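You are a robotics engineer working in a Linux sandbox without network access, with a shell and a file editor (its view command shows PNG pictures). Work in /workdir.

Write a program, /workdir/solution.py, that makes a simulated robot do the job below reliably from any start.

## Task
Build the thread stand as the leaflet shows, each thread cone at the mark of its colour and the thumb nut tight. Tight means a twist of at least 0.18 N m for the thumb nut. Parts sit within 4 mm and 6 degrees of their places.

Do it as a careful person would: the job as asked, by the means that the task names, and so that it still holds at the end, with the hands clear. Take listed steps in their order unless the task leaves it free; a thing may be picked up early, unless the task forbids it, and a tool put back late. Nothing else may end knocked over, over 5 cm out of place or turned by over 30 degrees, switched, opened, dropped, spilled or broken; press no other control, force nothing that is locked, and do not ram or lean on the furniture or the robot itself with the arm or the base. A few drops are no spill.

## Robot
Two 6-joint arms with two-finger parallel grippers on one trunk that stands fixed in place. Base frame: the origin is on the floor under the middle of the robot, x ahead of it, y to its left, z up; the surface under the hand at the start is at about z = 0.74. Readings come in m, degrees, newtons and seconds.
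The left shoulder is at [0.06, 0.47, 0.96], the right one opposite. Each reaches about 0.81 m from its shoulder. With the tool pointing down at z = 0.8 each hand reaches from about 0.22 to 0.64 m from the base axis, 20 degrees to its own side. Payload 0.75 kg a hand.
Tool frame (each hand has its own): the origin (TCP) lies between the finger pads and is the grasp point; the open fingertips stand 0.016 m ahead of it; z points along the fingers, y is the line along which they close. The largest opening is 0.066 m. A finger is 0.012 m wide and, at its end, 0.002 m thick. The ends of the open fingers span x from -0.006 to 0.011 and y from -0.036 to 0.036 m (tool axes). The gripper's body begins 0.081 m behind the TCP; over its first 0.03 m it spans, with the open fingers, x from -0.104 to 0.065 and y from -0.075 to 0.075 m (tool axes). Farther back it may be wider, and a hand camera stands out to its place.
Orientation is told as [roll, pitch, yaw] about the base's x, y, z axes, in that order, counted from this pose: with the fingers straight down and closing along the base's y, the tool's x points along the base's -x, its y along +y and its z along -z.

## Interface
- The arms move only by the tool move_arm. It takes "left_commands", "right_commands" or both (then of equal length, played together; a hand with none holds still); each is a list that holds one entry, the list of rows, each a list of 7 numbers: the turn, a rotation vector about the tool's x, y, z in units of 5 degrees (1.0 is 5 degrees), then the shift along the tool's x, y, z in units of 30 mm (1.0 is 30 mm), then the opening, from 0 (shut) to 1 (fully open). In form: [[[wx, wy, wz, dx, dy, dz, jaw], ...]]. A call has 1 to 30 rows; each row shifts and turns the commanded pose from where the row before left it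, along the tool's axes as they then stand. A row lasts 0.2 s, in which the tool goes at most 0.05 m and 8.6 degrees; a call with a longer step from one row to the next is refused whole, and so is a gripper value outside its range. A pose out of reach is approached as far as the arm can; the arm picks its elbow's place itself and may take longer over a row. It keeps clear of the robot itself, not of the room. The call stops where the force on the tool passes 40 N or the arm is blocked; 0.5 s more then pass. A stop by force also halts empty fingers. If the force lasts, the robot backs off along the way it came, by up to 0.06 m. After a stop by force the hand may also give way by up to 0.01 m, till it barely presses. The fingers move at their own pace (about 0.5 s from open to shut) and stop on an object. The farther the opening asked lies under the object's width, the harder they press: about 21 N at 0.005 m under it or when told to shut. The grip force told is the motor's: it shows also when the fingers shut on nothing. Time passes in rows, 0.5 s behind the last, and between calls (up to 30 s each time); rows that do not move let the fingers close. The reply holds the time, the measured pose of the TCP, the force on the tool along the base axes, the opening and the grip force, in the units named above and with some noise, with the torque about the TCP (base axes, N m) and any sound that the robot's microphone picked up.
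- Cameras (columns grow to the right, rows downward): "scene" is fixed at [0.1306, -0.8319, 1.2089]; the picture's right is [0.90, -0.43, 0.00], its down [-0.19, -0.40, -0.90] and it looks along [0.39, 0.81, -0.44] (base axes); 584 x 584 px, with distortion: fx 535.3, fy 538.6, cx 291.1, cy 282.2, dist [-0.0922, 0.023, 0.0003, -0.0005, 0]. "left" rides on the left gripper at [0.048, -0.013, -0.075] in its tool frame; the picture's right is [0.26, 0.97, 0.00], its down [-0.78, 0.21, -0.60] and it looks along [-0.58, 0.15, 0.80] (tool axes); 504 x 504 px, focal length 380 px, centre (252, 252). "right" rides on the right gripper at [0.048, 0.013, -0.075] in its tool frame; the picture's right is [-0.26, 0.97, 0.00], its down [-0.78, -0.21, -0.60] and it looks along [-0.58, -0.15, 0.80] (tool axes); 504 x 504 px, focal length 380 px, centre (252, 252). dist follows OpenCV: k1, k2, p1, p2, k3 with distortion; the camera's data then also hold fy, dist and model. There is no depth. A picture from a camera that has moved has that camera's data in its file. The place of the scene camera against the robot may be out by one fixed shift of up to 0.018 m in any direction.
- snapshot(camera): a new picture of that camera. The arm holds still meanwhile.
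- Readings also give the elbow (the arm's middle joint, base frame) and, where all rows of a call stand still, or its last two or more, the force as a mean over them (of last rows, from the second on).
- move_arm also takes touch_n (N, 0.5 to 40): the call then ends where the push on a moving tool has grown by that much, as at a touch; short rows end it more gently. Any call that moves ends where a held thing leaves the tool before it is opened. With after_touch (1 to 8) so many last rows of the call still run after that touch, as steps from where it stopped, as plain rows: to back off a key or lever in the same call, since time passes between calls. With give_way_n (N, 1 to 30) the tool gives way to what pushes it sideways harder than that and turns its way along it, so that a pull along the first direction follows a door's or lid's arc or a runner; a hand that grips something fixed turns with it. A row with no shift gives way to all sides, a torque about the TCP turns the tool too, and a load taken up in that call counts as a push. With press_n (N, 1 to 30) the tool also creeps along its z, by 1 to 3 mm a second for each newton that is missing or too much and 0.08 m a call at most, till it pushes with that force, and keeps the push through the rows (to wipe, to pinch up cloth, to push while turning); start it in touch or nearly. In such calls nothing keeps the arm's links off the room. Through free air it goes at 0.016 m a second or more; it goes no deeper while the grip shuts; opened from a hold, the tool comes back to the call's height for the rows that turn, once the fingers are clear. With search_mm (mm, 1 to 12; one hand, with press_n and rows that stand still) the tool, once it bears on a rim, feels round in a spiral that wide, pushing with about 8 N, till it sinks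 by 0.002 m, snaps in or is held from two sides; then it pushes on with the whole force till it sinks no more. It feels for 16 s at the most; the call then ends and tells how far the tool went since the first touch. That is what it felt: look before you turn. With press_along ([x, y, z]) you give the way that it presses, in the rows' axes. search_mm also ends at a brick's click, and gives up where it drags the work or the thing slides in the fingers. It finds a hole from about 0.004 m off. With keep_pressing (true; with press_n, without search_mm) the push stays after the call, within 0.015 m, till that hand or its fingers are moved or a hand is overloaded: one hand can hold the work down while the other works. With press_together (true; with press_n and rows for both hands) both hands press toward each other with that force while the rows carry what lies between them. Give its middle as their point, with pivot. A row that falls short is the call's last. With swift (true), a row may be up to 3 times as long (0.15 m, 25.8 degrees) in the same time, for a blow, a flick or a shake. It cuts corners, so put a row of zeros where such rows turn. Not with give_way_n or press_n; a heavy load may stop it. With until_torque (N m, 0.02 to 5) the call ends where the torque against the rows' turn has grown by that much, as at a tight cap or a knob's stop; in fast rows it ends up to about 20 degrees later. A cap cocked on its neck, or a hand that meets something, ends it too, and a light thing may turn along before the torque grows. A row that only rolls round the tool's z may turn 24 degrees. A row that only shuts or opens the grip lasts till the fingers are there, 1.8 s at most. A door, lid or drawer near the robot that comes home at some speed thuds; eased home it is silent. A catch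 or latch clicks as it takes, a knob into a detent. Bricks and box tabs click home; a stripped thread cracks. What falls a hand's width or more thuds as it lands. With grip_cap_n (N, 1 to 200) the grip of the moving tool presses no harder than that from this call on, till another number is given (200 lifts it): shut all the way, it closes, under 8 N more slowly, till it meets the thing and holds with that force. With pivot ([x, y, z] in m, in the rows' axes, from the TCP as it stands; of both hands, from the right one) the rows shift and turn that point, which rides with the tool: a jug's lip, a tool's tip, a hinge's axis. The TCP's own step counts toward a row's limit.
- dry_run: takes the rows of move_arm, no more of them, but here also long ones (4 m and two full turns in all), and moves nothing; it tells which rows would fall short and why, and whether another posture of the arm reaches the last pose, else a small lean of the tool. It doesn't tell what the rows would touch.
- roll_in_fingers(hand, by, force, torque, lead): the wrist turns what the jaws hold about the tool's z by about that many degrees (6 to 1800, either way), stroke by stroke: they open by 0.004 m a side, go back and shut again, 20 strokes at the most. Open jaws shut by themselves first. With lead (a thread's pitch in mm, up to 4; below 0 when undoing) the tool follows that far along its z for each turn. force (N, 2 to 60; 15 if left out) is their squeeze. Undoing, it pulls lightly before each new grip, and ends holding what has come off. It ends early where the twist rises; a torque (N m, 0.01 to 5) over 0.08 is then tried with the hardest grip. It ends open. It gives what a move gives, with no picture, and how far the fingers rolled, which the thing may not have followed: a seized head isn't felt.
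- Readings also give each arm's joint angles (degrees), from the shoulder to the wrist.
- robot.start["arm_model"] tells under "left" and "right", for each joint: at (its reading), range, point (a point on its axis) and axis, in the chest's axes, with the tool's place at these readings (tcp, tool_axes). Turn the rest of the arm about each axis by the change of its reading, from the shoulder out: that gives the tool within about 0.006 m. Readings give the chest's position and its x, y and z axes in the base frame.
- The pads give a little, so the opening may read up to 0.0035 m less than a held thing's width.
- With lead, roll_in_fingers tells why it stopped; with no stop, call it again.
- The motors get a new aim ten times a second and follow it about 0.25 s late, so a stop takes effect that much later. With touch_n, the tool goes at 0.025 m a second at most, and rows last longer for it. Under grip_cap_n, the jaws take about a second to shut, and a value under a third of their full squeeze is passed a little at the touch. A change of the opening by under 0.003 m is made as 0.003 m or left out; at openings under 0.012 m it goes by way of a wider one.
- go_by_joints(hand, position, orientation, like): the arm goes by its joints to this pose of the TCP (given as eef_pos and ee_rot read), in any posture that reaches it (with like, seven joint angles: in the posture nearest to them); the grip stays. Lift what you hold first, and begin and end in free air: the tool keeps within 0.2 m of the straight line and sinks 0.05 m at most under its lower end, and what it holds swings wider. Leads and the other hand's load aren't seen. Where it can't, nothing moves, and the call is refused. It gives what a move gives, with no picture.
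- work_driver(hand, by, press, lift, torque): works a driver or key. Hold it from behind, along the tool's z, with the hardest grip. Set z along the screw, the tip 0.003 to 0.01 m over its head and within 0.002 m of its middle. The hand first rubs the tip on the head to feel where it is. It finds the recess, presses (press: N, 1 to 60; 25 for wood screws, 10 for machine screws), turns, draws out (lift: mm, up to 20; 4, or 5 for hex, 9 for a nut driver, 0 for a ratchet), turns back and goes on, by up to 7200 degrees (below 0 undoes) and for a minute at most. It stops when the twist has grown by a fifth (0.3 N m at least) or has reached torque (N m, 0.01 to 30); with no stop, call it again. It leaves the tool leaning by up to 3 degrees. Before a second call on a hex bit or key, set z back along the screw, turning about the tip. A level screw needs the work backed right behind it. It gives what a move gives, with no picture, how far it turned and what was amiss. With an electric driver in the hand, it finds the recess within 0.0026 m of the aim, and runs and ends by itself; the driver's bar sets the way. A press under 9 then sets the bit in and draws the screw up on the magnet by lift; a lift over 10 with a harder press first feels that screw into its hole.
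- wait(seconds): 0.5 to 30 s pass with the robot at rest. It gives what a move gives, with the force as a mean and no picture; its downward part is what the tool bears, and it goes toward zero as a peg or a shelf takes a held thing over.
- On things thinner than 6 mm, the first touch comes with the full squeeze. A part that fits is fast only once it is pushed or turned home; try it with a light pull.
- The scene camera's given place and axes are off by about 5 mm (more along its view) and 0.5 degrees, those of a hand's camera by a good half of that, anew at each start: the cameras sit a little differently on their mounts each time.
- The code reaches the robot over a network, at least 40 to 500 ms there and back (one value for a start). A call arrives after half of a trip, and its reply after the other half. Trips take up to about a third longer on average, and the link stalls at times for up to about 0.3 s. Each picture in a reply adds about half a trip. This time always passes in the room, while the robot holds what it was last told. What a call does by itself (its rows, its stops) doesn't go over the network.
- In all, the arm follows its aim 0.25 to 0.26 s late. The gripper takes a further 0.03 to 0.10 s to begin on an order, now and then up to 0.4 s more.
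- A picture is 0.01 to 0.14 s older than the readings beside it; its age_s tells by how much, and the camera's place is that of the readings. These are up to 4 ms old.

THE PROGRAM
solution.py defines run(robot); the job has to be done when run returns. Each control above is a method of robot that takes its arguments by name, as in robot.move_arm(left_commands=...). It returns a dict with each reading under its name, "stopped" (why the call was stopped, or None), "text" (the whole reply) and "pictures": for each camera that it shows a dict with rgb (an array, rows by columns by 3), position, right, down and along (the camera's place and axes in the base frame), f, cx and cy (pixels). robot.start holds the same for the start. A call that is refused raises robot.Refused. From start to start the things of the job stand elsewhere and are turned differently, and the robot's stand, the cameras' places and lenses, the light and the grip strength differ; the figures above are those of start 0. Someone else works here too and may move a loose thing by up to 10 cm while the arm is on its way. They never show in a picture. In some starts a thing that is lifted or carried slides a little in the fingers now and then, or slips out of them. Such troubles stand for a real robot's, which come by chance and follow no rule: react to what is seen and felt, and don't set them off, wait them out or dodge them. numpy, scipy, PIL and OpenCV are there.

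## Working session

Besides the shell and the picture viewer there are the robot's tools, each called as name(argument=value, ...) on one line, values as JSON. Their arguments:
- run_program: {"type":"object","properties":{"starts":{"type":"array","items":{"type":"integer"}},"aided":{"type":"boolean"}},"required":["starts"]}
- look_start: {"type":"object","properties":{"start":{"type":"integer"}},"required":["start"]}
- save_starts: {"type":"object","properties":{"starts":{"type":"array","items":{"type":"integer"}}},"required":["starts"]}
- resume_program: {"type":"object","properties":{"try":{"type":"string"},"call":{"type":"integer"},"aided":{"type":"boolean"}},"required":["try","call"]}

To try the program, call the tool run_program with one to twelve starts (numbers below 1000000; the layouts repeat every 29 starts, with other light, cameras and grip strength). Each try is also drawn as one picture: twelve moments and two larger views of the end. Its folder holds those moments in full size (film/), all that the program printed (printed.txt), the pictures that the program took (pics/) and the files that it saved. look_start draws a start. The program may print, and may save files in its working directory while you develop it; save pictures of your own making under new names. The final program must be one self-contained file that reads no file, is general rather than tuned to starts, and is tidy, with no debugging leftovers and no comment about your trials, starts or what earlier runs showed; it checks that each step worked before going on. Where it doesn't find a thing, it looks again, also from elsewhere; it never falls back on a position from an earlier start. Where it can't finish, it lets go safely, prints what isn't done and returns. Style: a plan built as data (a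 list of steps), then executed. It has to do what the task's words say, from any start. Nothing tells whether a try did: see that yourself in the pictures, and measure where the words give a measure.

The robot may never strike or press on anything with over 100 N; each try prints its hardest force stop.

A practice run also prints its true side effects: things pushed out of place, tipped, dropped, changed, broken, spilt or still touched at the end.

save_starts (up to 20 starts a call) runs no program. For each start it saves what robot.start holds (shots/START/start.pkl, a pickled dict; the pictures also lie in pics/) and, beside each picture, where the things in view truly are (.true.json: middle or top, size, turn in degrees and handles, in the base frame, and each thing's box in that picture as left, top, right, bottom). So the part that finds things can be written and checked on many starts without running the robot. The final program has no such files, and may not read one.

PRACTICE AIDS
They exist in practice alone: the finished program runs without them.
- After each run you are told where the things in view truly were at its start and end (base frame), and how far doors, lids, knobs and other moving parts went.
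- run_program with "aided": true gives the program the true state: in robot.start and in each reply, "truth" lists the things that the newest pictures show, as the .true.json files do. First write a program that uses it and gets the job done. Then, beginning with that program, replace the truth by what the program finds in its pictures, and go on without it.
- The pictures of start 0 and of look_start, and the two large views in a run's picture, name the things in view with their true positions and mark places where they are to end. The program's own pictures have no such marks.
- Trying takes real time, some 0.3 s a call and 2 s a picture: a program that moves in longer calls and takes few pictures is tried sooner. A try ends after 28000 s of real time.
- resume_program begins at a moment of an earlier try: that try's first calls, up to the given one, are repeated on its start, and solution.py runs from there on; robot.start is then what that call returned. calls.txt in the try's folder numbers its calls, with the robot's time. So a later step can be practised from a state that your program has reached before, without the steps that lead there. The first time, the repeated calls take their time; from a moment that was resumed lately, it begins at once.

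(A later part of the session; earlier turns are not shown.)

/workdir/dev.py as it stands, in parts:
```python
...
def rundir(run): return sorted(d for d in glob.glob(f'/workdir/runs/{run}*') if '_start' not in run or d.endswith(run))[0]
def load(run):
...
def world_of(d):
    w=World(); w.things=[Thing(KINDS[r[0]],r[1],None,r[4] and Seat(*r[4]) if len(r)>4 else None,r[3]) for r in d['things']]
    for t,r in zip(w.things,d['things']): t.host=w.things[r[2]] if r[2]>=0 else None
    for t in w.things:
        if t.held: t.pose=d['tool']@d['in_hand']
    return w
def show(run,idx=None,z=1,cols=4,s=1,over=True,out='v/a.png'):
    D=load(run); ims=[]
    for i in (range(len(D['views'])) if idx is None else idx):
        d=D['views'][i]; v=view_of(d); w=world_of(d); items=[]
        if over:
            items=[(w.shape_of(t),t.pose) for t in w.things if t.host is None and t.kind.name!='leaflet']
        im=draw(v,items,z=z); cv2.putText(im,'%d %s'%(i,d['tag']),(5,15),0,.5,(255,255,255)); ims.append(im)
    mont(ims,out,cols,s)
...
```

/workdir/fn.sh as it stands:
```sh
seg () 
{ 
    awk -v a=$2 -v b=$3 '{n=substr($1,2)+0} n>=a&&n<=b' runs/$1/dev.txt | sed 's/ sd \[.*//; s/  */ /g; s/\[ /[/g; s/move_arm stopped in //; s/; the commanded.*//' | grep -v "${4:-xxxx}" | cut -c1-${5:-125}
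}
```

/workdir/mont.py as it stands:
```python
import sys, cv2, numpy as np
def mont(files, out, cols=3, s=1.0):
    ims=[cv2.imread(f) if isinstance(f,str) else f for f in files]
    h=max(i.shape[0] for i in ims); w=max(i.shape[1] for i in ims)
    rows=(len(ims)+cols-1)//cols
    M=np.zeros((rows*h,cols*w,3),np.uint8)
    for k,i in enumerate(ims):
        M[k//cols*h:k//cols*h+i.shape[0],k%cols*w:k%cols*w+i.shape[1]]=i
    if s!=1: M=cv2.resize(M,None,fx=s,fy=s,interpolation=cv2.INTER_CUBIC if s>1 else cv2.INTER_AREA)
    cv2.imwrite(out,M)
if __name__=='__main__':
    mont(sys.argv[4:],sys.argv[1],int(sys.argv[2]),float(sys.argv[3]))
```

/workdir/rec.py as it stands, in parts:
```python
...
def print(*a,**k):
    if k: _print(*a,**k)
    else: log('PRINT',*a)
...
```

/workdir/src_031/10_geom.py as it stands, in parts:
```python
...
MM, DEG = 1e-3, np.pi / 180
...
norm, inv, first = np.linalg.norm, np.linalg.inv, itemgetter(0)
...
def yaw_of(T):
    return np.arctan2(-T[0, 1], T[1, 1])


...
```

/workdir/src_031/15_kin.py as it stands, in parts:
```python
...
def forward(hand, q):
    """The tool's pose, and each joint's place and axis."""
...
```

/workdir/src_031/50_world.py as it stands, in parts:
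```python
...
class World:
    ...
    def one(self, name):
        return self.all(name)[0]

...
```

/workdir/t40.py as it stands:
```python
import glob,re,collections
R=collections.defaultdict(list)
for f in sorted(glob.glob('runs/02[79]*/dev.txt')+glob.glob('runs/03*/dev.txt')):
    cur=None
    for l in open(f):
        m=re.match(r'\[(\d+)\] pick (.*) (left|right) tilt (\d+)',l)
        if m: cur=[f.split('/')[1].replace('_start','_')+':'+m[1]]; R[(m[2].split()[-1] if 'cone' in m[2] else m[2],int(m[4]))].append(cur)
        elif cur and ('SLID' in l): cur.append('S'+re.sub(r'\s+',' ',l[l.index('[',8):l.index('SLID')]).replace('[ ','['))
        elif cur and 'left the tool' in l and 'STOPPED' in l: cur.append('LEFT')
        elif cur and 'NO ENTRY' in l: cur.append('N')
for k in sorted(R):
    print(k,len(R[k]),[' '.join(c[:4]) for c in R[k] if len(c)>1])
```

```bash
cd /workdir && cat > t44.py <<'E'
from dev import *
for dr in sorted(glob.glob(f'runs/{sys.argv[1]}*')):
  for h in ('left','right'):
    out=[]
    for s in range(1,26):
        try: S=pickle.load(open(dr+f'/state_s{s}.pkl','rb'))
        except Exception: break
        a=S['arms'][h]; out.append('%.0f'%(norm((forward(h,a[5]+a[1])[0]-forward(h,a[5])[0])[:3,3])/MM))
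    print(dr[5:],h[0],' '.join(out))
E
python t44.py 031; python t44.py 029;  python -c "
from dev import *
for s in range(1,14):
    S=pickle.load(open(rundir('031_start12')+f'/state_s{s}.pkl','rb')); a=S['arms']['right']; print(s,S['call'],'aim-motors',(a[0]-a[5])/DEG,'bias',a[1]/DEG)
"
```

```text
031_start12 l 1 1 1 0 0 0 0 0 0 0 0 0 1 3 3 3 3 3 3 2 2 2 2 2 2
031_start12 r 2 2 2 3 3 3 2 3 2 3 2 4 4 6 6 6 5 5 5 5 6 6 7 1 2
031_start13 l 1 1 1 1 1 1 1 1 1 1 1 1 1 4 3 5 2 2 4 5 2 2 5
031_start13 r 2 2 2 1 6 6 4 4 7 5 6 5 4 3 3 3 5 6 4 4 6 2 4
031_start14 l 1 1 1 1 1 1 1 1 1 1 1 1 3 2 4 3 2 2 4 4 3 3 3 3 3
031_start14 r 2 2 2 2 4 4 3 2 2 1 2 2 1 1 1 1 3 1 1 1 4 3 3 4 3
031_start15 l 1 1 1 3 3 3 3 3 3 3 3 3 3 2 4 5 3 5 8 6 5 5 9 5 5
031_start15 r 1 1 1 2 5 4 2 1 2 2 1 2 1 4 4 4 3 4 4 4 2 2 5 3 2
031_start16 l 2 2 2 3 3 3 3 3 3 3 3 3 4 2 2 2 2 1 3 1 3 3 3 4 4
031_start16 r 2 2 2 3 4 2 2 0 2 2 3 4 5 5 5 5 3 5 5 5 4 2 5 5 2
031_start17 l 1 1 1 1 1 1 1 1 1 1 1 1 2 3 3 4 4 3 5 2 4 4
031_start17 r 1 1 1 2 6 5 3 3 4 5 4 4 3 3 3 3 5 3 3 3 6 2
031_start20 l 2 4 4 4 4 4 4 4 4 4 4 4 4 5 8 8 3 3 5 6 5 5
031_start20 r 1 1 1 4 4 2 3 3 3 2 3 3 5 3 4 4 3 2 4 6 6 6
031_start21 l 1 1 1 1 1 1 1 1 1 1 1 1
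031_start21 r 2 2 2 5 6 4 2 3 6 2 3 2
031_start23 l 2 2 2 3
031_start23 r 2 1 1 4
031_start25 l 0 0 0
031_start25 r 3 3 3
029_start12 l 1 2 2 2 2 2 2 2 2 2 0 1 4
029_start12 r 2 3 2 1 1 2 3 1 3 3 3 4 4
029_start14 l 2 3 3 3 3 3 3 3 3 3 1 4 2 5 5 1 3 1 6
029_start14 r 1 3 4 2 1 3 4 3 2 3 1 3 3 3 1 3 3 3 3
029_start15 l 1 2 2 2 2 2 2 2 2 2 2 6 3
029_start15 r 1 3 4 4 2 2 3 2 2 3 2 2 2
029_start16 l 
029_start16 r 
029_start18 l 1 2 2 2 2 2 2 2 2 2 3 4 3 5 6 7 7 7 5 5 5 5 5
029_start18 r 2 2 5 3 1 1 2 2 4 3 3 3 3 3 2 3 3 3 5 4 3 4 3
029_start19 l 2 3 3 3 3 3 3 3 3 3 3 4 1 2 4 5 2 3 5 5 6 5 5
029_start19 r 1 1 6 3 6 3 6 5 6 4 6 3 3 3 4 2 2 2 8 6 5 9 5
029_start21 l 1 2 2 2 2 2 2 2 2 2 3 2 2
029_start21 r 3 2 4 3 1 3 3 4 2 3 2 2 2
029_start22 l 2 2 2 2 2 2 2 2 2 2 4 4 4 1 2 4 3 1 3 3 3 3 3
029_start22 r 2 4 4 2 1 2 1 2 2 1 5 5 5 5 2 5 5 5 5 6 3 4 3
029_start23 l 2 1 1 1 1 1 1 1 1 1 2 7 4
029_start23 r 0 1 4 2 2 2 1 2 3 2 1 3 3
029_start24 l 1 1 1 1 1 1 1 1 1 1 5 5 2 2 4 13 13 13 7 7 7 7 7
029_start24 r 1 2 2 3 3 2 1 3 1 2 4 4 4 4 2 3 3 3 4 2 3 4 4
1 62 aim-motors [ 0.066 -0.543  0.023  0.219 -0.058 -0.393] bias [-0.117 -0.06   0.26   0.104 -0.02  -0.241]
2 62 aim-motors [ 0.066 -0.543  0.023  0.219 -0.058 -0.393] bias [-0.117 -0.06   0.26   0.104 -0.02  -0.241]
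3 62 aim-motors [ 0.066 -0.543  0.023  0.219 -0.058 -0.393] bias [-0.117 -0.06   0.26   0.104 -0.02  -0.241]
4 163 aim-motors [ 0.275  0.083  0.218  0.306 -1.909  0.207] bias [ 0.095  0.618  0.312  0.273 -1.151 -0.008]
5 192 aim-motors [-0.009 -1.751 -0.66  -0.095 -0.462 -0.041] bias [ 0.081 -0.14   0.03  -0.101 -0.711  0.104]
6 214 aim-motors [ 0.032 -1.565 -1.21  -0.008 -0.287  0.051] bias [ 0.112 -0.047 -0.103  0.026 -0.553  0.159]
7 235 aim-motors [ 0.062 -1.347 -0.856 -0.221 -0.578 -0.013] bias [ 0.172  0.154  0.032 -0.166 -0.523  0.11 ]
8 259 aim-motors [ 0.157 -1.121 -0.395  0.062 -0.909 -0.087] bias [ 0.227  0.144  0.453  0.121 -1.119  0.132]
9 281 aim-motors [ 0.151 -1.773 -0.986 -0.393 -0.5   -0.18 ] bias [ 0.225 -0.046  0.366 -0.263 -0.787  0.219]
10 308 aim-motors [ 0.259 -2.299  0.255 -0.134 -1.052  0.03 ] bias [ 0.35  -0.573  1.193 -0.132 -1.204  0.168]
11 337 aim-motors [ 0.074 -2.064  0.27  -0.151 -1.114  0.03 ] bias [ 0.156 -0.449  1.081 -0.072 -1.198  0.334]
12 366 aim-motors [ 0.179 -1.374  0.349 -0.186 -1.881 -0.046] bias [ 0.3   -0.18   1.176 -0.325 -1.5    0.375]
13 409 aim-motors [ 0.146 -1.254  0.03  -0.06  -1.747  0.672] bias [ 0.256 -0.034  1.049 -0.248 -1.5    0.75 ]
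```

```bash
cd /workdir && . ./fn.sh; seg 031_start12 96 166 "likeliest" 150; echo;  seg 031_start25 112 189 "likeliest\|settle" 150
```

```text
[96] settle 2 calls miss 1.1 [0. 1.2 1. -0.2 -0.6 0.4]
[97] line short [1.2 0.7 -1. 0.3 -0. -0.2] F [1.5 1.2 3.6]
[98] settle 1 calls miss 1.4 [1.2 0.6 0.9 -0.1 -0.1 -0.2]
[100] both [457.3 157.4 771.4 24.1 20.5 0.2 -1.7] [456.5 -67.9 772.7 24.3 20. -1.8 0.7]
[101] both [432.7 158. 771.2 24.3 20. 1.4 -5.3] [431.6 -67. 772.4 24.4 20.8 -2.3 1.7]
[102] both [410.7 157.5 771.3 24.1 18.9 -0.9 -7.2] [408. -66.5 772.1 24.3 17.9 -3.6 2.7]
[103] both [387.9 157.4 771.6 24.1 18. -0.9 -6.8] [385.2 -66.2 772.1 24.1 16.4 -2.2 0.4]
[104] both [366.2 156.9 771.6 24.1 15.1 2.5 0.8] [363.9 -66.2 772.3 24.1 17.8 2.4 -1.8]
[105] both [342.5 156.5 771.8 24.1 17. -0.8 -7.4] [340.7 -65.8 772.4 24.1 15.8 -1.5 0.9]
[106] both [320.7 156.1 772.4 24. 15.8 1.5 -0.2] [318.9 -65.9 772.4 24. 16. -0.6 -0.4]
[107] both [310.3 155.9 772.3 24. 12.2 4.1 1. ] [308. -65.5 772.6 24. 15.4 -0.6 -0.1]
[108] both [310.3 155.8 772.3 24. 5.3 11.5 7.8] [308.1 -65.5 772.6 24. 3.9 -11.6 2.9]
[109] both [310.4 155.8 772.2 24.1 4.3 12.6 8.9] [308.1 -65.5 772.5 24. 6.7 -7.6 3.7]
[110] both [310.6 155.6 772.2 24.1 -0.2 -1.2 -0.8] [308.2 -65.4 772.4 24. 4.4 6. 0.8]
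[113] line short [1.4 -2.1 3.7 -0.3 -0.2 0.2] F [-0.1 1. -5.5]
[115] line short [1.5 4.6 5.4 0.7 -0.1 -0.1] F [0.5 -0.3 -5.9]
[117] fit base v33 True sup 0.93 n 814 [-1.1 0.6 0.4 -0. -0. 0.1]
[122] fit base v34 True sup 0.91 n 299 [0.4 -0. -0.3 0.1 0.1 0. ]
[123] settle 1 calls miss 1.1 [1.1 -0. -2.2 0.1 0.3 0.2]
[124] line short [1. -1.5 2.2 -0.3 -0.2 -0.1] F [-3.1 1.2 2.9]
[125] settle 1 calls miss 0.6 [-0.4 -0.5 0.3 -0. 0.1 0.2]
[128] fit base v35 True sup 0.91 n 309 [-0.4 0.3 0.3 0. -0.1 0. ]
[130] settle 2 calls miss 0.7 [0.6 0.3 0.9 -0.2 -0.1 0.2]
[131] line short [-0.1 1.1 -1.1 0. 0.2 0. ] F [-0.3 0.4 2.7]
[132] settle 1 calls miss 0.8 [-0.5 0.5 0.4 -0.1 0.2 0. ]
[134] both [309.7 125.1 769. 24. -1.2 19.8 -0.6] [315.4 -96.6 772.6 24.3 -3.2 18.5 0.6]
[135] both [304.2 94.6 769.4 24.1 -4.5 14.4 -2.3] [325.1 -126.5 772.2 24.3 2.3 15.2 0. ]
[136] both [304.3 72.6 769.4 24.1 -6.1 17.6 2.4] [326.5 -148.5 772.4 24.1 4. 16.5 -0.1]
[137] both [305.6 58.9 769.5 23.8 -6.8 17.8 1.4] [325.3 -162.3 772.5 24. 4. 13.9 0.3]
[138] both [305.6 58.8 769.5 23.8 1.7 -3.3 -3.3] [325.2 -162.4 772.5 24. 2.1 5.4 0.7]
[139] both [305.6 58.9 769.5 23.8 -5. 3.2 -5.2] [325.2 -162.4 772.4 23.8 6. 8.2 2.6]
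[140] both [305.6 58.9 769.5 23.8 -4.8 7.6 0.1] [325.2 -162.2 772.5 23.8 2. 2.1 0.4]
[143] line short [-0. 0.8 3. 0.1 0.1 0.2] F [-0.8 0.6 -4.4]
[145] line short [-0.5 0.1 1. 0.3 0. 0.2] F [0.9 0.2 -4.6]
[147] fit base v36 True sup 0.88 n 271 [-0.6 0.6 0.1 0.1 0.1 0. ]
[163] state s4 t=452 real=376 cpu=53 mb=423
[163] STEP 4 pin 1
[163] pick pin right tilt 10 side 0 [524. -197.4 744.7] q [27.3 44.1 71.6 10. 60.1 -66.8]
[165] fit rack v43 True sup 0.86 n 128 [2.7 1.1 0.7 0.1 0. 0.3]
[166] settle 1 calls miss 0.6 [-0.2 -0.5 -0. -0.1 0.3 -0. ]

[112] line short [-0.2 0.6 4.3 0.1 -0.6 0.1] F [0.1 -0.2 -4.7]
[114] fit guide arm v34 True sup 0.97 n 330 [-0.7 -0.7 -0.1 0.1 0.4 0. ]
[114] state cleared t=341 real=312 cpu=50 mb=416
[118] fit base v35 True sup 0.94 n 302 [-0.4 -0.6 0.1 0.1 -0. -0.1]
[120] line short [-0.3 -0. -1.9 0.1 0.1 -0. ] F [0.9 -0.3 4.5]
[126] fit base v36 True sup 0.92 n 282 [1. 0.9 0.5 -0.1 0. 0.1]
[129] line short [-0.7 -1. -1.9 -0. 0.4 0. ] F [-9.1 -9.2 2.3]
[132] both [420.7 150.8 772.3 24.1 20.8 0.8 -0.6] [402.2 -73.3 772.4 24.2 20.8 -0.3 2.1]
[133] both [395.7 150.1 772.4 24.2 17.6 2.3 3. ] [377.4 -72.8 772.1 24.5 19.1 1.6 -5.2]
[134] both [370.7 150.2 772.3 24.2 18.5 4.3 2.3] [354.6 -72.2 772. 24.4 16.1 -3.5 2.5]
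[135] both [348.4 150.1 772.2 24.1 20.5 -0.8 -3.2] [336. -72. 771.8 24.2 16.9 -3.1 1.8]
[136] both [323.3 149.7 772.1 24.1 19.3 2.6 0. ] [315.7 -72.1 772. 24.4 17.1 -2.1 0.9]
[137] both [296.8 147.8 772.2 23.7 17.2 2.2 1.2] [292. -71.5 771.9 24.4 13.3 1.1 -9.9]
[138] both [272.4 145.8 772.3 21.6 16.9 -4.3 -5.8] [271.7 -70.1 771.6 24.1 14.4 -1.1 1.5]
[139] STOPPED row 1 (left hand): the held thing left the tool
[139] trouble in move_both : the arms were stopped: stopped in row 1 (left hand): the held thing left the tool
[142] line short [-0.8 3. -3.8 0.7 0.2 0.1] F [-1.2 0.4 -6. ]
[144] line short [-1.5 -2.5 -4.6 -0.9 0.5 0.2] F [0.4 0.9 -5.1]
[145] PRINT slide the base within reach: the arms were stopped: stopped in row 1 (left hand): the held thing left the tool
[151] fit base v37 False sup 0.50 n 147 [-5. 5.1 -1.1 -0.1 0.2 0.5]
[151] PRINT slide the base within reach: the base is not at its place
[151] search base [283.9 37.8 740. ]
[167] found at [277.9 42.3 740. ] [-0. 0. 1.]
[171] fit base v44 True sup 0.89 n 286 [-0.7 -0.7 -0.1 0.1 0.2 -0.1]
[173] line short [-0.1 0. -0.7 -0.1 0.1 0.2] F [-0.8 -1.3 3.1]
[178] fit base v45 True sup 0.92 n 290 [0.9 1.4 0.4 -0.1 0. 0.1]
[180] line short [0.1 -0.7 -1.7 -0.4 0.3 0.2] F [-0.4 1.6 3.4]
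[183] STOPPED row 6 (left hand): the held thing left the tool
[183] trouble in move_both : the arms were stopped: stopped in row 6 (left hand): the held thing left the tool
[186] line short [0.8 -0. 3.6 -0.2 -0.3 0.2] F [-0.5 2. -5.7]
[188] line short [-0.6 0.8 3.5 0.7 -0.1 0.1] F [0.3 0.7 -5.6]
[189] PRINT slide the base within reach: the arms were stopped: stopped in row 6 (left hand): the held thing left the tool
[189] FAILED slide the base within reach
[189] state failed t=557 real=448 cpu=66 mb=416
```

```bash
cd /workdir && python -c "
from dev import *
show('031_start25',[35,36,37,44,45],cols=3,s=0.9)
D=load('031_start25')
for i in (35,36,37,44,45):
    d=D['views'][i]; w=world_of(d); print(i,d['hand'],w.one('base').place/MM,yaw_of(w.one('base').pose)/DEG, d['tool'][:3,3]/MM, 'y',d['tool'][:3,1],'z',d['tool'][:3,2], d['motors']/DEG)
print(d['table'])
"; ls runs/031_start25/film | head -20
```

```text
35 left [450.285  38.649 740.   ] -5.504069003007869 [448.601 149.796 824.024] y [-0.995  0.097 -0.006] z [ 0.006 -0.003 -1.   ] [ -40.29    38.682   77.95     4.221   64.758 -121.158]
36 right [449.859  38.038 740.082] -5.586596979482254 [426.128 -74.127 824.11 ] y [ 0.996 -0.092  0.005] z [ 0.005  0.003 -1.   ] [ 45.928  45.521  64.419   5.562  69.342 144.275]
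37 left [283.88   37.754 740.   ] -0.2261194225114843 [272.999 144.368 825.926] y [ 0.009  1.    -0.009] z [ 0.016 -0.009 -1.   ] [-57.854  20.213 110.748   4.845  49.98  -54.245]
44 left [277.933  42.297 739.971] 0.21494480078123054 [263.085 151.509 822.351] y [-1.    -0.001 -0.009] z [ 0.009 -0.001 -1.   ] [ -58.485   19.317  113.176    4.753   49.008 -145.396]
45 right [277.273  41.596 739.859] 0.1485389291955188 [263.777 -69.135 824.156] y [1.    0.014 0.011] z [ 0.011  0.006 -1.   ] [ 61.882  29.181  94.75    5.152  55.085 154.38 ]
(array([ 0.202, -0.564]), array([0.747, 0.636]))
00_0s.png
01_31s.png
02_64s.png
03_86s.png
04_130s.png
05_154s.png
06_202s.png
07_254s.png
08_320s.png
09_376s.png
10_477s.png
11_557s.png
```

View /workdir/v/a.png

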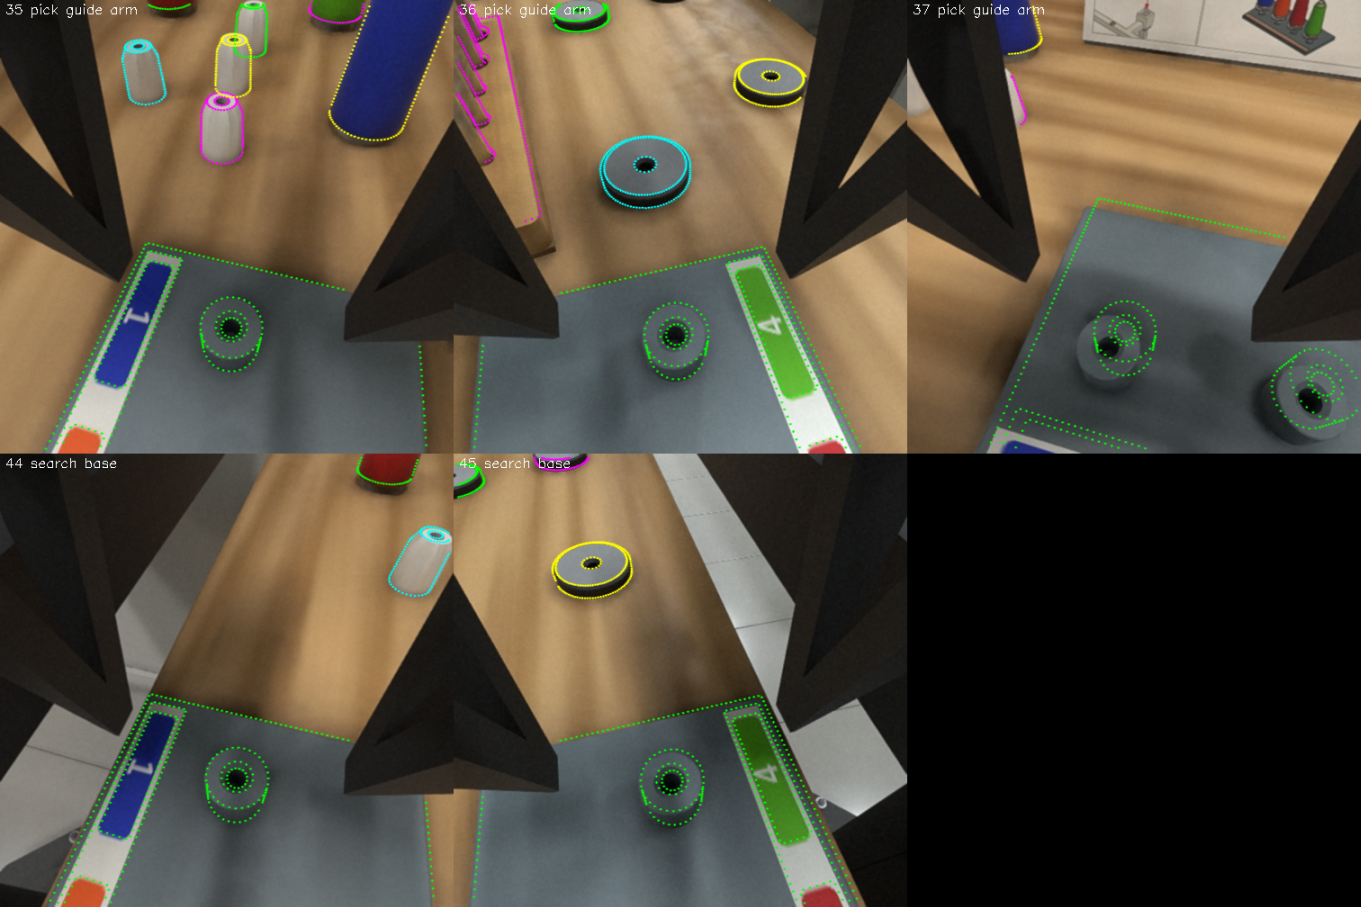

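```bash
cd /workdir && python -c "
from dev import *
show('031_start17',[122,123,124,126],cols=4,s=0.85)
"; . ./fn.sh; seg 031_start20 900 1256 "likeliest\|settle\|line short" 150 | head -90
```

```text
[904] held v146 True sup 0.77 n 136 [-0. -0. 0.1] [-0.2 0.1 -0.1] 
[904] inserted at 0.9
[909] fit base v147 None sup 0.00 n 0 [0. 0. -0.1 0. 0. -0. ]
[909] alone upper mast v147 True sup 0.93 n 126 [1.4 0.4 -1.1 0.4 0.1 -0. ]
[909] state s22 t=2137 real=1879 cpu=137 mb=409
[909] STEP 22 guide arm
[909] pick guide arm left tilt 0 side 180 [503.9 552.1 739.6] q [10.3 36.6 94.4 -0. 49.2 55.5]
[912] fit guide arm v148 True sup 0.94 n 273 [0.3 0.2 0.3 0.1 -0.1 0.1]
[917] width 23.0 in hand [2.1 -0. 29.7]
[917] put down at [382. 372. 740.]
[920] held v149 True sup 0.86 n 125 [-0.6 -0. -0.3] [-0. 3.9 -0.2] 
[927] fit guide arm v150 True sup 0.96 n 273 [-0.8 -0.1 0.1 -0. 0.1 0. ]
[927] pick guide arm left tilt 0 side 180 [381.9 371.8 740. ] q [-16.9 22. 123.2 0. 34.8 -16.9]
[929] fit guide arm v151 True sup 0.96 n 278 [0.1 0.2 -0. 0. 0. -0. ]
[934] width 23.0 in hand [1.4 -0. 28.9]
[934] put down at [382. 462. 740.]
[936] held v152 True sup 0.84 n 125 [-0.1 -0.1 0.1] [-0.1 0.1 -0.1] 
[942] fit guide arm v153 True sup 0.96 n 276 [-0.9 -0.1 0.1 0.1 0.4 -0.1]
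[942] pick guide arm left tilt 0 side 180 [381.1 462.3 739.8] q [-1.4 20.3 126.7 -0. 33.1 -1.2]
[944] fit guide arm v154 True sup 0.96 n 277 [0.3 -0.1 0.1 0. -0. -0. ]
[949] width 23.0 in hand [1.2 0.1 28.9]
[949] put down at [382. 402. 740.]
[951] held v155 True sup 0.88 n 127 [-0.7 -0.1 0. ] [0.1 -0.1 -0.2] 
[959] fit guide arm v156 True sup 0.96 n 277 [-0.6 0.4 -0.9 0. -0.1 -0.2]
[959] pick guide arm left tilt 0 side 180 [380.8 402.7 740. ] q [-11.8 21. 125.2 0. 33.8 -11.5]
[961] fit guide arm v157 True sup 0.96 n 277 [0.1 0. 0.1 0. 0. 0. ]
[967] width 23.0 in hand [1.9 0.1 30.1]
[967] put down at [382. 462. 740.]
[969] held v158 True sup 0.84 n 124 [-0.4 -0.1 -0.1] [0. -0. -0.4] 
[975] fit guide arm v159 True sup 0.96 n 273 [-0.6 -0.3 -0.1 -0.1 0.2 0.1]
[975] pick guide arm left tilt 0 side 180 [381.3 460.9 739.8] q [-1.6 20.3 126.6 0.1 33.1 -1.5]
[977] fit guide arm v160 True sup 0.96 n 275 [0. 0.3 0.3 0. -0. 0. ]
[983] width 23.0 in hand [2.5 -0. 29.1]
[983] put down at [382. 402. 740.]
[985] held v161 True sup 0.86 n 126 [-0.6 -0.1 0.3] [-0.1 0.1 0.1] 
[992] fit guide arm v162 True sup 0.96 n 277 [-0.6 -0.4 -0.1 0.1 0.8 -0.1]
[992] pick guide arm left tilt 0 side 180 [384.3 402.4 739.7] q [-11.7 21.5 124.4 -0. 34.2 -11.5]
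[994] fit guide arm v163 True sup 0.96 n 278 [-0. 0. 0.2 0. -0. -0. ]
[1000] width 23.0 in hand [1.9 0.1 29.4]
[1000] put down at [382. 462. 740.]
[1002] held v164 True sup 0.85 n 127 [-0.7 -0.1 0. ] [-0.1 -0. -0.2] 
[1009] fit guide arm v165 True sup 0.96 n 276 [-0.6 0. 0.2 0.1 0.2 -0. ]
[1009] pick guide arm left tilt 0 side 180 [381.9 461.1 739.9] q [-1.6 20.4 126.5 -0. 33.2 -1.5]
[1011] fit guide arm v166 True sup 0.96 n 278 [0. 0.2 -0.1 0.1 0. 0. ]
[1016] width 23.1 in hand [2.4 0.1 30.3]
[1016] put down at [382. 402. 740.]
[1018] held v167 True sup 0.86 n 130 [-1.1 -0.2 -1.4] [0.3 -0.3 0.4] 
[1025] fit guide arm v168 True sup 0.96 n 275 [-0.5 -0. -0.1 -0. 0.3 -0.1]
[1025] PRINT guide arm: the guide arm cannot be brought to its place
[1025] pick guide arm left tilt 0 side 180 [382.8 401.4 739.8] q [-11.9 21.3 124.7 0.1 34.1 -11.8]
[1027] fit guide arm v169 True sup 0.96 n 272 [0.1 0.3 0.1 -0. 0. 0. ]
[1033] width 23.0 in hand [2.4 0. 29.9]
[1033] put down at [382. 462. 740.]
[1035] held v170 True sup 0.84 n 126 [-0.8 -0.1 -0.3] [-0.1 -0. -0. ] 
[1041] fit guide arm v171 True sup 0.96 n 275 [-0.3 0.1 -0. 0.2 0.2 -0. ]
[1041] pick guide arm left tilt 0 side 180 [381.2 461.4 739.7] q [-1.6 20.4 126.6 0.1 33.1 -1.6]
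[1043] fit guide arm v172 True sup 0.96 n 278 [-0.2 0. -0. -0. 0. -0.1]
[1050] width 23.1 in hand [2.5 -0. 29.3]
[1050] put down at [382. 402. 740.]
[1052] held v173 True sup 0.85 n 127 [-0.7 -0.2 0.2] [0. 0. 0.6] 
[1058] fit guide arm v174 True sup 0.96 n 278 [-0.6 -0.2 -0. 0. 0.1 -0.2]
[1058] pick guide arm left tilt 0 side 180 [381. 402. 739.9] q [-11.9 21.1 125.1 0. 33.9 -12. ]
[1060] fit guide arm v175 True sup 0.96 n 275 [-0.2 -0.1 0. 0. -0. 0. ]
[1065] width 23.0 in hand [2.2 0.1 29.4]
[1065] put down at [382. 462. 740.]
[1067] held v176 True sup 0.85 n 125 [-0.1 -0.1 0. ] [-0. 0.1 -0.4] 
[1073] fit guide arm v177 True sup 0.96 n 275 [-0.6 -0.2 0.1 -0. 0.3 0. ]
[1073] pick guide arm left tilt 0 side 180 [380.3 461.4 739.9] q [-1.5 20.2 126.9 -0. 33. -1.3]
[1075] fit guide arm v178 True sup 0.96 n 279 [0.4 -0. 0. 0. -0. 0. ]
[1080] width 23.0 in hand [1.9 0. 30.1]
[1080] put down at [382. 402. 740.]
[1082] held v179 True sup 0.86 n 127 [-0.2 -0.1 -0.4] [-0.1 -0.1 -0. ] 
[1088] fit guide arm v180 True sup 0.96 n 278 [-0.3 -0. -0.3 -0. -0.1 0. ]
[1088] pick guide arm left tilt 0 side 180 [380.5 401.8 739.8] q [-12. 21.1 125.2 0. 33.8 -12.2]
[1090] fit guide arm v181 True sup 0.94 n 271 [0. 0.1 0.2 0. -0. -0. ]
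[1095] width 23.1 in hand [1.2 0. 29.4]
[1095] put down at [382. 462. 740.]
[1097] held v182 True sup 0.85 n 127 [-0.5 -0.2 -0.1] [0. -0. -0.1] 
[1104] fit guide arm v183 True sup 0.96 n 275 [-0.5 -0.2 -0.2 -0.1 0.4 -0.1]
[1104] pick guide arm left tilt 0 side 180 [382.8 462.1 739.8] q [-1.4 20.5 126.3 0.1 33.3 -1.4]
[1106] fit guide arm v184 True sup 0.96 n 277 [0. 0. 0.1 -0. -0. -0. ]
[1112] width 23.0 in hand [1.6 -0. 30. ]
[1112] put down at [382. 402. 740.]
[1114] held v185 True sup 0.86 n 125 [-0.2 -0.1 0.1] [-0.1 0.1 -0.5] 
[1121] fit guide arm v186 True sup 0.96 n 273 [-0.7 0.2 -0.2 0. 0.2 -0. ]
[1121] pick guide arm left tilt 0 side 180 [382.2 402. 739.8] q [-11.8 21.2 124.9 0. 34. -11.8]
[1123] fit guide arm v187 True sup 0.96 n 276 [-0.2 -0.1 0.2 0. -0. 0. ]
[1131] STOPPED row 9 (left hand): the held thing left the tool
[1131] trouble in follow : the left arm was stopped: stopped in row 9 (left hand): the held thing left the tool
[1131] trouble in line : the left arm was stopped: stopped in row 9 (left hand): the held thing left the tool
```

View /workdir/v/a.png

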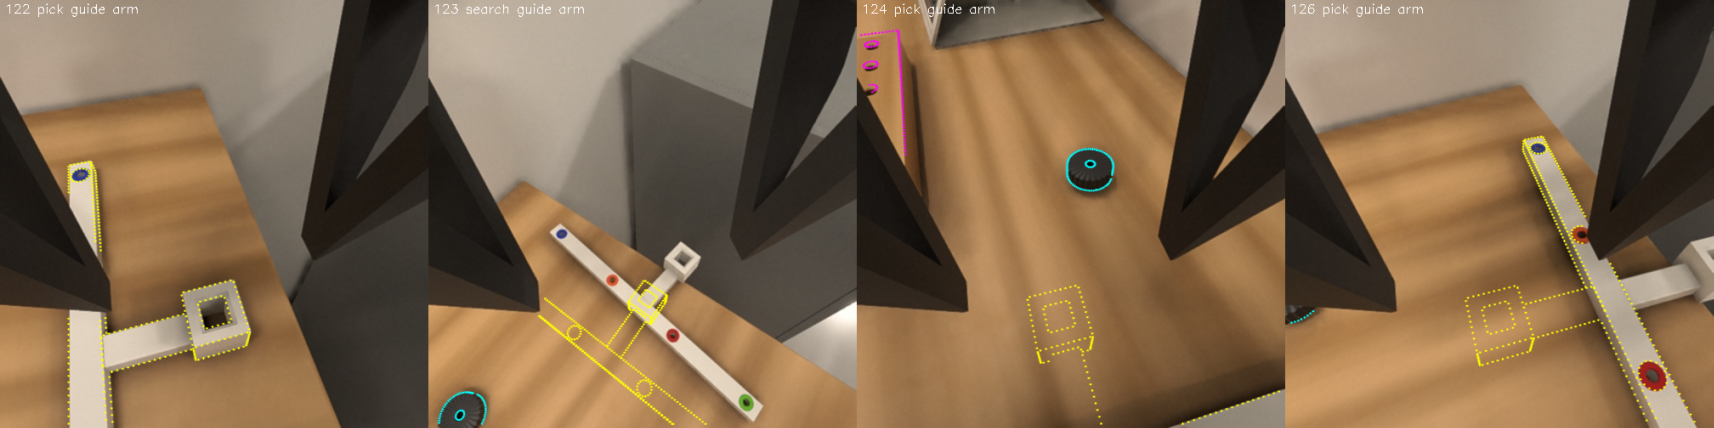

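```bash
cd /workdir && . ./fn.sh; seg 031_start20 50 330 "likeliest\|settle\|line short\|both\| fit \|width\| held " 130 | head -40; echo; seg 031_start23 50 240 "likeliest\|settle\|line short\|both" 130 | head -70; echo; seg 031_start21 425 467 "likeliest" 130
```

```text
[65] state s1 t=212 real=223 cpu=38 mb=409
[65] STEP 1 lay out the guide arm
[65] pick guide arm left tilt 0 side 0 [467.8 95.6 740.2] q [-42.4 54.4 58.5 0. 67.1 -39.8]
[74] put down at [442. 42. 740.]
[83] state s2 t=274 real=269 cpu=43 mb=409
[83] STEP 2 lay out the thumb nut
[83] state s3 t=274 real=269 cpu=43 mb=409
[83] STEP 3 slide the base within reach
[83] pick plate right tilt 0 side 0 [410. -138.4 739.8] q [43.5 42.6 85.1 0. 52.3 -1.1]
[95] put down at [592. -438. 740.]
[106] pick plate right tilt 0 side 0 [433.8 -244.6 739.6] q [31.1 36. 98.5 -0. 45.5 1.4]
[114] put down at [562. -288. 740.]
[123] pick red cone left tilt 0 side 0 [577. 282.5 739.8] q [-19.9 48.5 57.9 0. 73.6 -5.6]
[132] put down at [412. 522. 740.]
[141] pick guide arm left tilt 0 side 270 [443.2 41.2 740.7] q [-48.3 60.1 46.9 -0. 73. 41.4]
[152] put down at [502. 552. 740.]
[163] state cleared t=451 real=386 cpu=58 mb=409
[250] state s4 t=664 real=536 cpu=66 mb=409
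[250] STEP 4 pin 1
[250] pick pin right tilt 42 side 0 [682.7 -226.7 745.5] q [26.5 53.4 63.4 -36.3 29.9 52.4]
[266] inserted at -0.4
[271] alone pin v56 True sup 0.95 n 70 [-0.4 0.3 0.4 -0. -0. 0. ]
[271] state s5 t=711 real=570 cpu=68 mb=409
[271] STEP 5 pin 2
[271] pick pin right tilt 35 side 0 [683.5 -191.4 746. ] q [22.8 57. 52.8 7.2 35.7 -12.4]
[292] inserted at -0.6
[297] alone pin v60 True sup 0.99 n 87 [0.1 -0.1 -0. -0.2 -0.1 -0. ]
[297] state s6 t=768 real=608 cpu=70 mb=409
[297] STEP 6 pin 3
[297] pick pin right tilt 35 side 0 [680.6 -156.8 745.9] q [25.9 60.4 46. 4.8 38.8 -7.9]
[317] wiggle 3.4 -> 0.2
[318] inserted at -0.5
[323] alone pin v64 True sup 0.96 n 76 [0.3 -0.1 0.2 -0.1 0. 0. ]
[323] state s7 t=826 real=647 cpu=72 mb=409
[323] STEP 7 pin 4
[323] pick pin right tilt 35 side 0 [681.3 -262.2 746. ] q [26.9 60.8 45.2 -33.8 56.7 68.8]

[61] state s1 t=186 real=167 cpu=35 mb=409
[61] STEP 1 lay out the guide arm
[61] pick guide arm left tilt 0 side 270 [369.3 162.8 740.2] q [-44.6 33.9 99.5 -0. 46.6 -119.6]
[64] fit guide arm v26 True sup 0.92 n 216 [-0.5 -0.2 -0.1 -0. -0. -0. ]
[72] width 22.7 in hand [1.8 0. 28.8]
[72] put down at [410. 54. 740.]
[75] held v27 True sup 0.89 n 97 [-1.1 -0.1 -0.1] [-0.2 -0.4 -0.1] 
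[82] fit guide arm v28 True sup 0.95 n 240 [-0.5 -0.8 0.1 0.1 0.1 -0. ]
[82] state s2 t=258 real=240 cpu=44 mb=409
[82] STEP 2 lay out the thumb nut
[82] state s3 t=258 real=240 cpu=44 mb=409
[82] STEP 3 slide the base within reach
[82] pick plate right tilt 0 side 0 [399.8 -134. 739.9] q [44.7 41.9 86.5 0.1 51.6 -0.8]
[85] fit plate v29 True sup 1.00 n 207 [-0.4 0.4 0.4 -0. -0. 0.5]
[90] width 53.4 in hand [2.2 0. 17.3]
[90] put down at [590. -456. 740.]
[92] held v30 True sup 0.98 n 167 [-0.9 0.3 -0.5] [-0. -0.1 -0. ] 
[98] fit plate v31 True sup 0.99 n 206 [-0.6 -1.1 -0.4 -0. 0.1 -0.3]
[98] pick plate right tilt 0 side 0 [447.2 -239.2 739.6] q [30.8 38. 94.5 -0. 47.6 1.2]
[100] fit plate v32 True sup 1.00 n 205 [-0.2 0.1 0.4 0. -0. -0.7]
[105] width 54.7 in hand [2.5 -0. 17.7]
[105] put down at [380. -486. 740.]
[107] held v33 True sup 0.99 n 176 [-0.4 0.2 -0.4] [0.1 0. 0. ] 
[113] fit plate v34 True sup 0.99 n 209 [-0.7 -0.5 -0.4 0.1 -0.1 0.2]
[113] pick red cone left tilt 0 side 0 [547.6 239.7 740.4] q [-25.3 46. 62.5 -0. 71.6 4. ]
[116] fit red cone v35 True sup 0.88 n 149 [0.8 -0. 0.8 0. -0.1 1.8]
[121] width 40.8 in hand [1.3 -0.2 89.1]
[121] put down at [410. 474. 740.]
[124] held v36 True sup 0.74 n 111 [-0.2 -0.1 0.5] [-0.5 -0.1 0.1] 
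[131] fit red cone v37 True sup 0.86 n 151 [-0.8 -0.6 -0.3 0.2 0.1 1.2]
[131] pick guide arm right tilt 35 side 0 [410.8 53.9 740.2] q [66. 63.2 48. -37.6 59.2 83.1]
[135] fit guide arm v38 True sup 0.83 n 58 [0.2 0.8 -0.3 0.1 -0.1 -0.2]
[141] width 22.7 in hand [14.4 -0. 25.9]
[141] put down at [710. -396. 740.]
[144] held v39 True sup 0.77 n 71 [0.1 0. 1.3] [0.1 1.4 0.2] 
[144] trouble in put_down : the guide arm cannot be brought to its place as it is held
[144] trouble in clear_way : the guide arm cannot be brought to its place as it is held
[144] PRINT slide the base within reach: the guide arm cannot be brought to its place as it is held
[149] fit base v40 True sup 0.96 n 828 [-0. 0.2 0.8 -0.1 0.1 -0. ]
[155] SOUND heard: thud, thud, thud
[157] fit base v41 True sup 0.90 n 716 [-0.3 0.2 -1. 0.2 0. 0.1]
[180] fit base v42 True sup 0.91 n 712 [-1.8 0.4 0.3 0.2 0.1 -0.1]
[185] fit base v43 True sup 0.91 n 265 [0.1 -0.6 -0.1 -0.1 -0.2 -0.1]
[192] fit base v44 True sup 0.93 n 296 [-0. 0.1 -0.2 -0. -0. 0.1]
[213] fit base v45 True sup 0.94 n 287 [-0.5 0.1 -0.1 0. -0.1 0.4]
[233] state s4 t=649 real=525 cpu=72 mb=409
[233] STEP 4 pin 1
[237] search guide arm [388.9 -227.4 840.5]

[425] line short [-0.6 -0.7 -0.1 -0.2 0.2 -0.2] F [-0.3 0.8 2.3]
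[426] line short [-0.1 0.1 -3.3 -0.2 0.2 -0.5] F [-0.5 0.2 9.4]
[427] held v82 True sup 0.87 n 157 [0. 0. -0.1] [-0. 0.1 0.1] 
[427] inserted at 0.8
[430] line short [0.8 1.3 3.7 0.3 -0.2 0.2] F [-1.3 -0.8 -6.2]
[432] fit base v83 True sup 0.82 n 353 [-0.4 -0. 0.2 -0.1 -0. 0.1]
[432] alone plate v83 True sup 0.97 n 138 [0.1 -1. 0.3 0.1 0. 0.1]
[432] state s12 t=1007 real=859 cpu=96 mb=408
[432] STEP 12 holder 4
[432] pick holder left tilt 20 side 0 [270.6 341. 740.1] q [-24.8 21.6 130.1 -11.2 47.2 164.4]
[436] fit holder v84 True sup 0.90 n 91 [0.5 -0.3 -0.2 0. 0. -0.7]
[437] settle 1 calls miss 0.8 [-0.6 -0.6 -4.2 0.2 0.4 -0.5]
[438] line short [0.8 -1. 1.3 -0.1 -0.1 -0.2] F [-5.4 2.4 3.2]
[439] settle 1 calls miss 0.3 [-0.2 -0.3 0.5 0. -0.1 -0.2]
[441] line short [-1.9 0.2 -0.4 0.2 0.6 0.2] F [0.8 0. -4.8]
[441] width 27.7 in hand [7.5 -0. 23.6]
[445] held v85 True sup 0.88 n 67 [0.2 0.2 -0.2] [0.6 -0.1 -0.5] 
[445] fit base v85 True sup 0.71 n 146 [0.4 -0.1 -0.1 0.2 -0.2 0.1]
[446] line short [-1.7 1.5 -2.8 0.4 0.2 0.3] F [2.3 -6. 0. ]
[453] settle 7 calls miss 1.9 [0.9 -1.5 0.3 -0.4 -0.1 -0.1]
[454] line short [1.2 -0.9 1.8 -0.7 -0.3 0.1] F [-6.8 16.6 -1.4]
[455] line short [0.4 1.6 -6.6 0.3 0.1 0.1] F [2.2 -7.1 2.6]
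[456] wiggle 57.0 -> 41.7
[457] line short [-0.2 -0.5 0.3 -0.2 -0.2 -0.2] F [4.4 -10.7 -1.6]
[458] line short [-0.6 0.8 -3.9 0.1 0. -0.3] F [1.5 -3.9 3.6]
[459] line short [-0.3 1.2 -5.7 0. 0.1 -0. ] F [-0.4 -0.5 3.4]
[460] wiggle 16.5 -> 4.8
[461] line short [0.2 0.1 -3.9 -0.1 -0. -0.1] F [-1.1 4.9 4.2]
[462] held v86 True sup 0.58 n 44 [0.1 0. 0.4] [-0.2 -2.4 0.1] 
[462] inserted at 1.0
[464] trouble in line : out of the left arm's reach
[464] PRINT holder 4: out of the left arm's reach
[464] search holder [287.4 -135.2 781.1]
[467] found at [298.3 -165.9 740. ] [0. 0. 1.]
[467] PRINT holder 4: the holder cannot be reached
[467] PRINT holder 4: the holder cannot be reached
[467] FAILED holder 4
[467] state failed t=1091 real=948 cpu=103 mb=408
```

```bash
cd /workdir && cat t38.py mock.py; python t40.py 2>&1 | tail -30
```

```text
from mock import *
def topview(w,extra=()):
    im=np.full((700,1400,3),255,np.uint8); f=lambda p:(int(700-p[1]*1000),int(900-p[0]*1000))
    cv2.rectangle(im,f(w.table[0]),f(w.table[1]),(0,120,200),1)
    for h in SIDE: cv2.circle(im,f(shoulder(h)),8,(0,0,0),-1); cv2.circle(im,f(shoulder(h)),594,(200,200,200),1)
    for t in w.things:
        for p in carry(t.pose,t.kind.shape.data[:,:3]): cv2.circle(im,f(p),1,{'blue':(255,0,0),'red':(0,0,220),'green':(0,180,0),'orange':(0,140,255)}.get(t.kind.paint,(90,90,90)),-1)
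    for B in extra:
        for b in B: cv2.circle(im,f(b),int(b[3]*1000),(255,0,255),1)
    return im
if __name__=='__main__':
    k=worker(sys.argv[1],'s1'); a=topview(k.world); VERB[0]=False; play(k,1,'',20); 
    print([e for e in EV if 'guide' in e]); pickle.dump([(t.kind.name,t.pose) for t in k.world.things],open('v/w.pkl','wb'))
    g=k.world.one('guide arm'); there=k.grips_at_seat(g,seat_for('guide arm'),k.base.pose); here=k.planner.grips(g,g.pose)
    print(k.base.place,g.place,yaw_of(g.pose)/DEG)
    for G in here,there: print({(w[0][0],round(w[1]/DEG),round(w[2]/DEG)):round(x.cost,1) for w,x in G.items()})
    b=topview(k.world); EV.clear()
    try: k.fetch([g],seat_for('guide arm'))
    except Trouble as e: print(e)
    print(EV); mont([a,b],'v/a.png',1,.7)
"""kinematic mock of the plan"""
from dev import *
import dev,t21,traceback
from t21 import worker
EV=[]; VERB=[False]
def ev(*a):
    EV.append(' '.join(map(str,a)))
    if VERB[0]: print('   ',EV[-1],flush=True)
def follow(s,path,free=True,wrench=None):
    k=K[0]; s.motors=s.to_motors(path[-1]); s.aim=s.motors
    if not in_range(path[-1],1*DEG) or norm(wrist_of(s.hand,forward(s.hand,path[-1])[0]))>.604: ev('RANGE',path[-1]/DEG)
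def grip(s,width):
    s.jaw=float(np.clip(width/FULL_OPENING,0,1)); s.width=width
    if width==0:
        p=carry(s.pose,PAD); w=K[0].world
        t=min((t for t in w.things if t.kind.width),key=lambda t:norm(carry(t.pose,UP*t.kind.grip*MM)-p)) if not s.held else s.held
        s.width=(t.kind.width-1.2)*MM if s.held or norm(carry(t.pose,UP*t.kind.grip*MM)-p)<.015 else .0225
def settle(s,goal,*a,**k): s.follow([joints_for(s.hand,goal)]); return 0
Arm.follow,Arm.grip,Arm.settle,Arm.look=follow,grip,settle,lambda s:None
def fit(s,view,thing,*a):
    if thing.upright: s.world.shift(thing,levelled(thing.pose))
    return True
Watch.fit=fit; Watch.fit_alone=lambda *a:True
def fit_held(s,v,arm): arm.held.pose=arm.part; return True
Watch.fit_held=fit_held; Watch.calibrate=lambda *a:None
def search(s,t): t.lost=False
Watch.search=search
def drag(s,way):
    for h,a in s.arms.items(): a.follow([joints_for(h,way[-1]@inv(way[0])@a.pose)])
    s.world.shift(s.base,way[-1])
Hauler.drag=drag
def sink(s,arm,pose,start,end): arm.line(raised(pose,end)@inv(arm.in_hand))
Fitter.sink=sink
def screw(s,name):
    nut=s.world.one(name); arm=s.start_nut(nut,seat_for(name)); arm.line(raised(arm.pose,.025)); s.return_to_nut(nut)
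for i,st in enumerate(PLAN):
    if st.words=='thumb nut': PLAN[i]=st._replace(action=screw)
_pick=Handler.pick
def pick(s,thing,way,tool):
    ev('pick',thing.kind.name,way[0][0],round(way[1]/DEG),(thing.place[:2]/MM).round()); return _pick(s,thing,way,tool)
Handler.pick=pick
_put=Handler.put_down
def put(s,arm,pose): ev('put',(pose[:2,3]/MM).round()); return _put(s,arm,pose)
Handler.put_down=put
K=[None]
class Ref(Exception): pass
t21.R.Refused=Ref
dev.print=lambda *a,**k: ev('PRINT',*a) if not k else __builtins__.print(*a,**k) if hasattr(__builtins__,'print') else __builtins__['print'](*a,**k)
def play(k,first=1,label='',last=99):
    K[0]=k; EV.clear(); t0=time.time(); ok=True; dev.TRIES=3
    for a in k.arms.values(): a.motors=a.aim=a.home.copy() if not a.held else a.motors
    for st in PLAN[first:last]:
        try: ok=carry_out(k,st)
        except Exception: ev('PRINT',traceback.format_exc()); ok=False
        if not ok: break
    picks=[e.split() for e in EV if e.startswith('pick')]
    steep=[e[5:] for e in EV if e.startswith('pick') and int(e.split('[')[0].split()[-1])>35]
    print(label,'OK' if ok else 'FAILED '+st.words,'%.0fs'%(time.time()-t0),'picks',len(picks),'steep',steep,sorted(set(e for e in EV if e[:5] in('PRINT','RANGE'))),flush=True)
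    return ok
def shuffle(k,rng):
    w=k.world; w.things[0].pose=nudged(w.things[0].pose,np.r_[rng.uniform(-.01,.01,2),0,0,0,rng.uniform(-4,4)*DEG])
    for t in w.things:
        if t.loose:
            for _ in range(300):
                p=frame(t.place+np.r_[rng.uniform(-.12,.12,2),0],rot_z(yaw_of(t.pose)+rng.uniform(-.5,.5)))
                b=carry_balls(p,t.kind.shape.balls(0))
                if w.on_table(b,.01).all() and clearance(b,w.solids_of([o for o in w.things if o is not t])).min()>.015 and min(norm((p[:3,3]-shoulder(h))[:2]) for h in SIDE)<.66: t.pose=p; break
if __name__=='__main__':
    np.set_printoptions(precision=1)
    for a in sys.argv[1:]:
        if a=='-v': VERB[0]=True; continue
        run,_,seed=a.partition(':'); k=worker(run+'/','s1') if 0 else worker(run,'s1')
        if seed: shuffle(k,np.random.default_rng(int(seed)))
        play(k,1,a)
('guide arm', 10) 2 ['027_11:109 LEFT']
('guide arm', 20) 4 []
('guide arm', 28) 4 []
('guide arm', 35) 1 []
('guide arm', 42) 2 []
('holder', 0) 48 []
('holder', 10) 18 []
('holder', 20) 21 []
('holder', 28) 11 []
('holder', 35) 1 []
('holder', 42) 3 ['029_14:498 N N N']
('holder', 50) 2 ['031_14:401 S[5.5 -0.1 -2.1] [0.2 -0.9 -0.5]  N', '031_14:434 S[5.3 -0.1 5.8] [-0.1 -1.7 0.2]  S[2.9 -0.2 3.1] [0.3 5.4 -0.7]  N']
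('lower mast', 0) 14 ['031_15:655 N']
('lower mast', 20) 1 ['031_20:862 S[2.3 0.2 9.5] [-0.3 -0.4 0.1] ']
('pin', 0) 46 ['029_21:239 S[0.5 0. -5. ] [0.3 -2. 0. ]  S[0.2 -0. -1. ] [0.2 -4.1 0.1] ', '029_22:245 S[-2.2 -0.2 -0. ] [0.4 -4.3 -0. ] ', '029_24:241 S[-0.8 -0.1 -1.1] [0.2 -4.1 -0. ] ']
('pin', 10) 46 ['029_21:283 N']
('pin', 20) 3 []
('pin', 35) 3 []
('pin', 42) 1 []
('plate', 0) 78 ['031_20:83 S[-0.9 0.1 0.7] [0. 4.2 -0. ] ']
('plate', 10) 40 ['029_22:288 S[-1.3 0.3 2.6] [0.5 4.5 -0.3] ']
('plate', 20) 6 []
('plate', 28) 2 []
('plate', 35) 1 []
('plate', 42) 1 []
('thumb nut', 0) 7 ['027_1:747 LEFT', '031_12:827 N N']
('thumb nut', 10) 6 []
('upper mast', 0) 13 ['029_14:960 N N N', '031_12:649 N N N']
('upper mast', 10) 1 []
('upper mast', 20) 1 []
```

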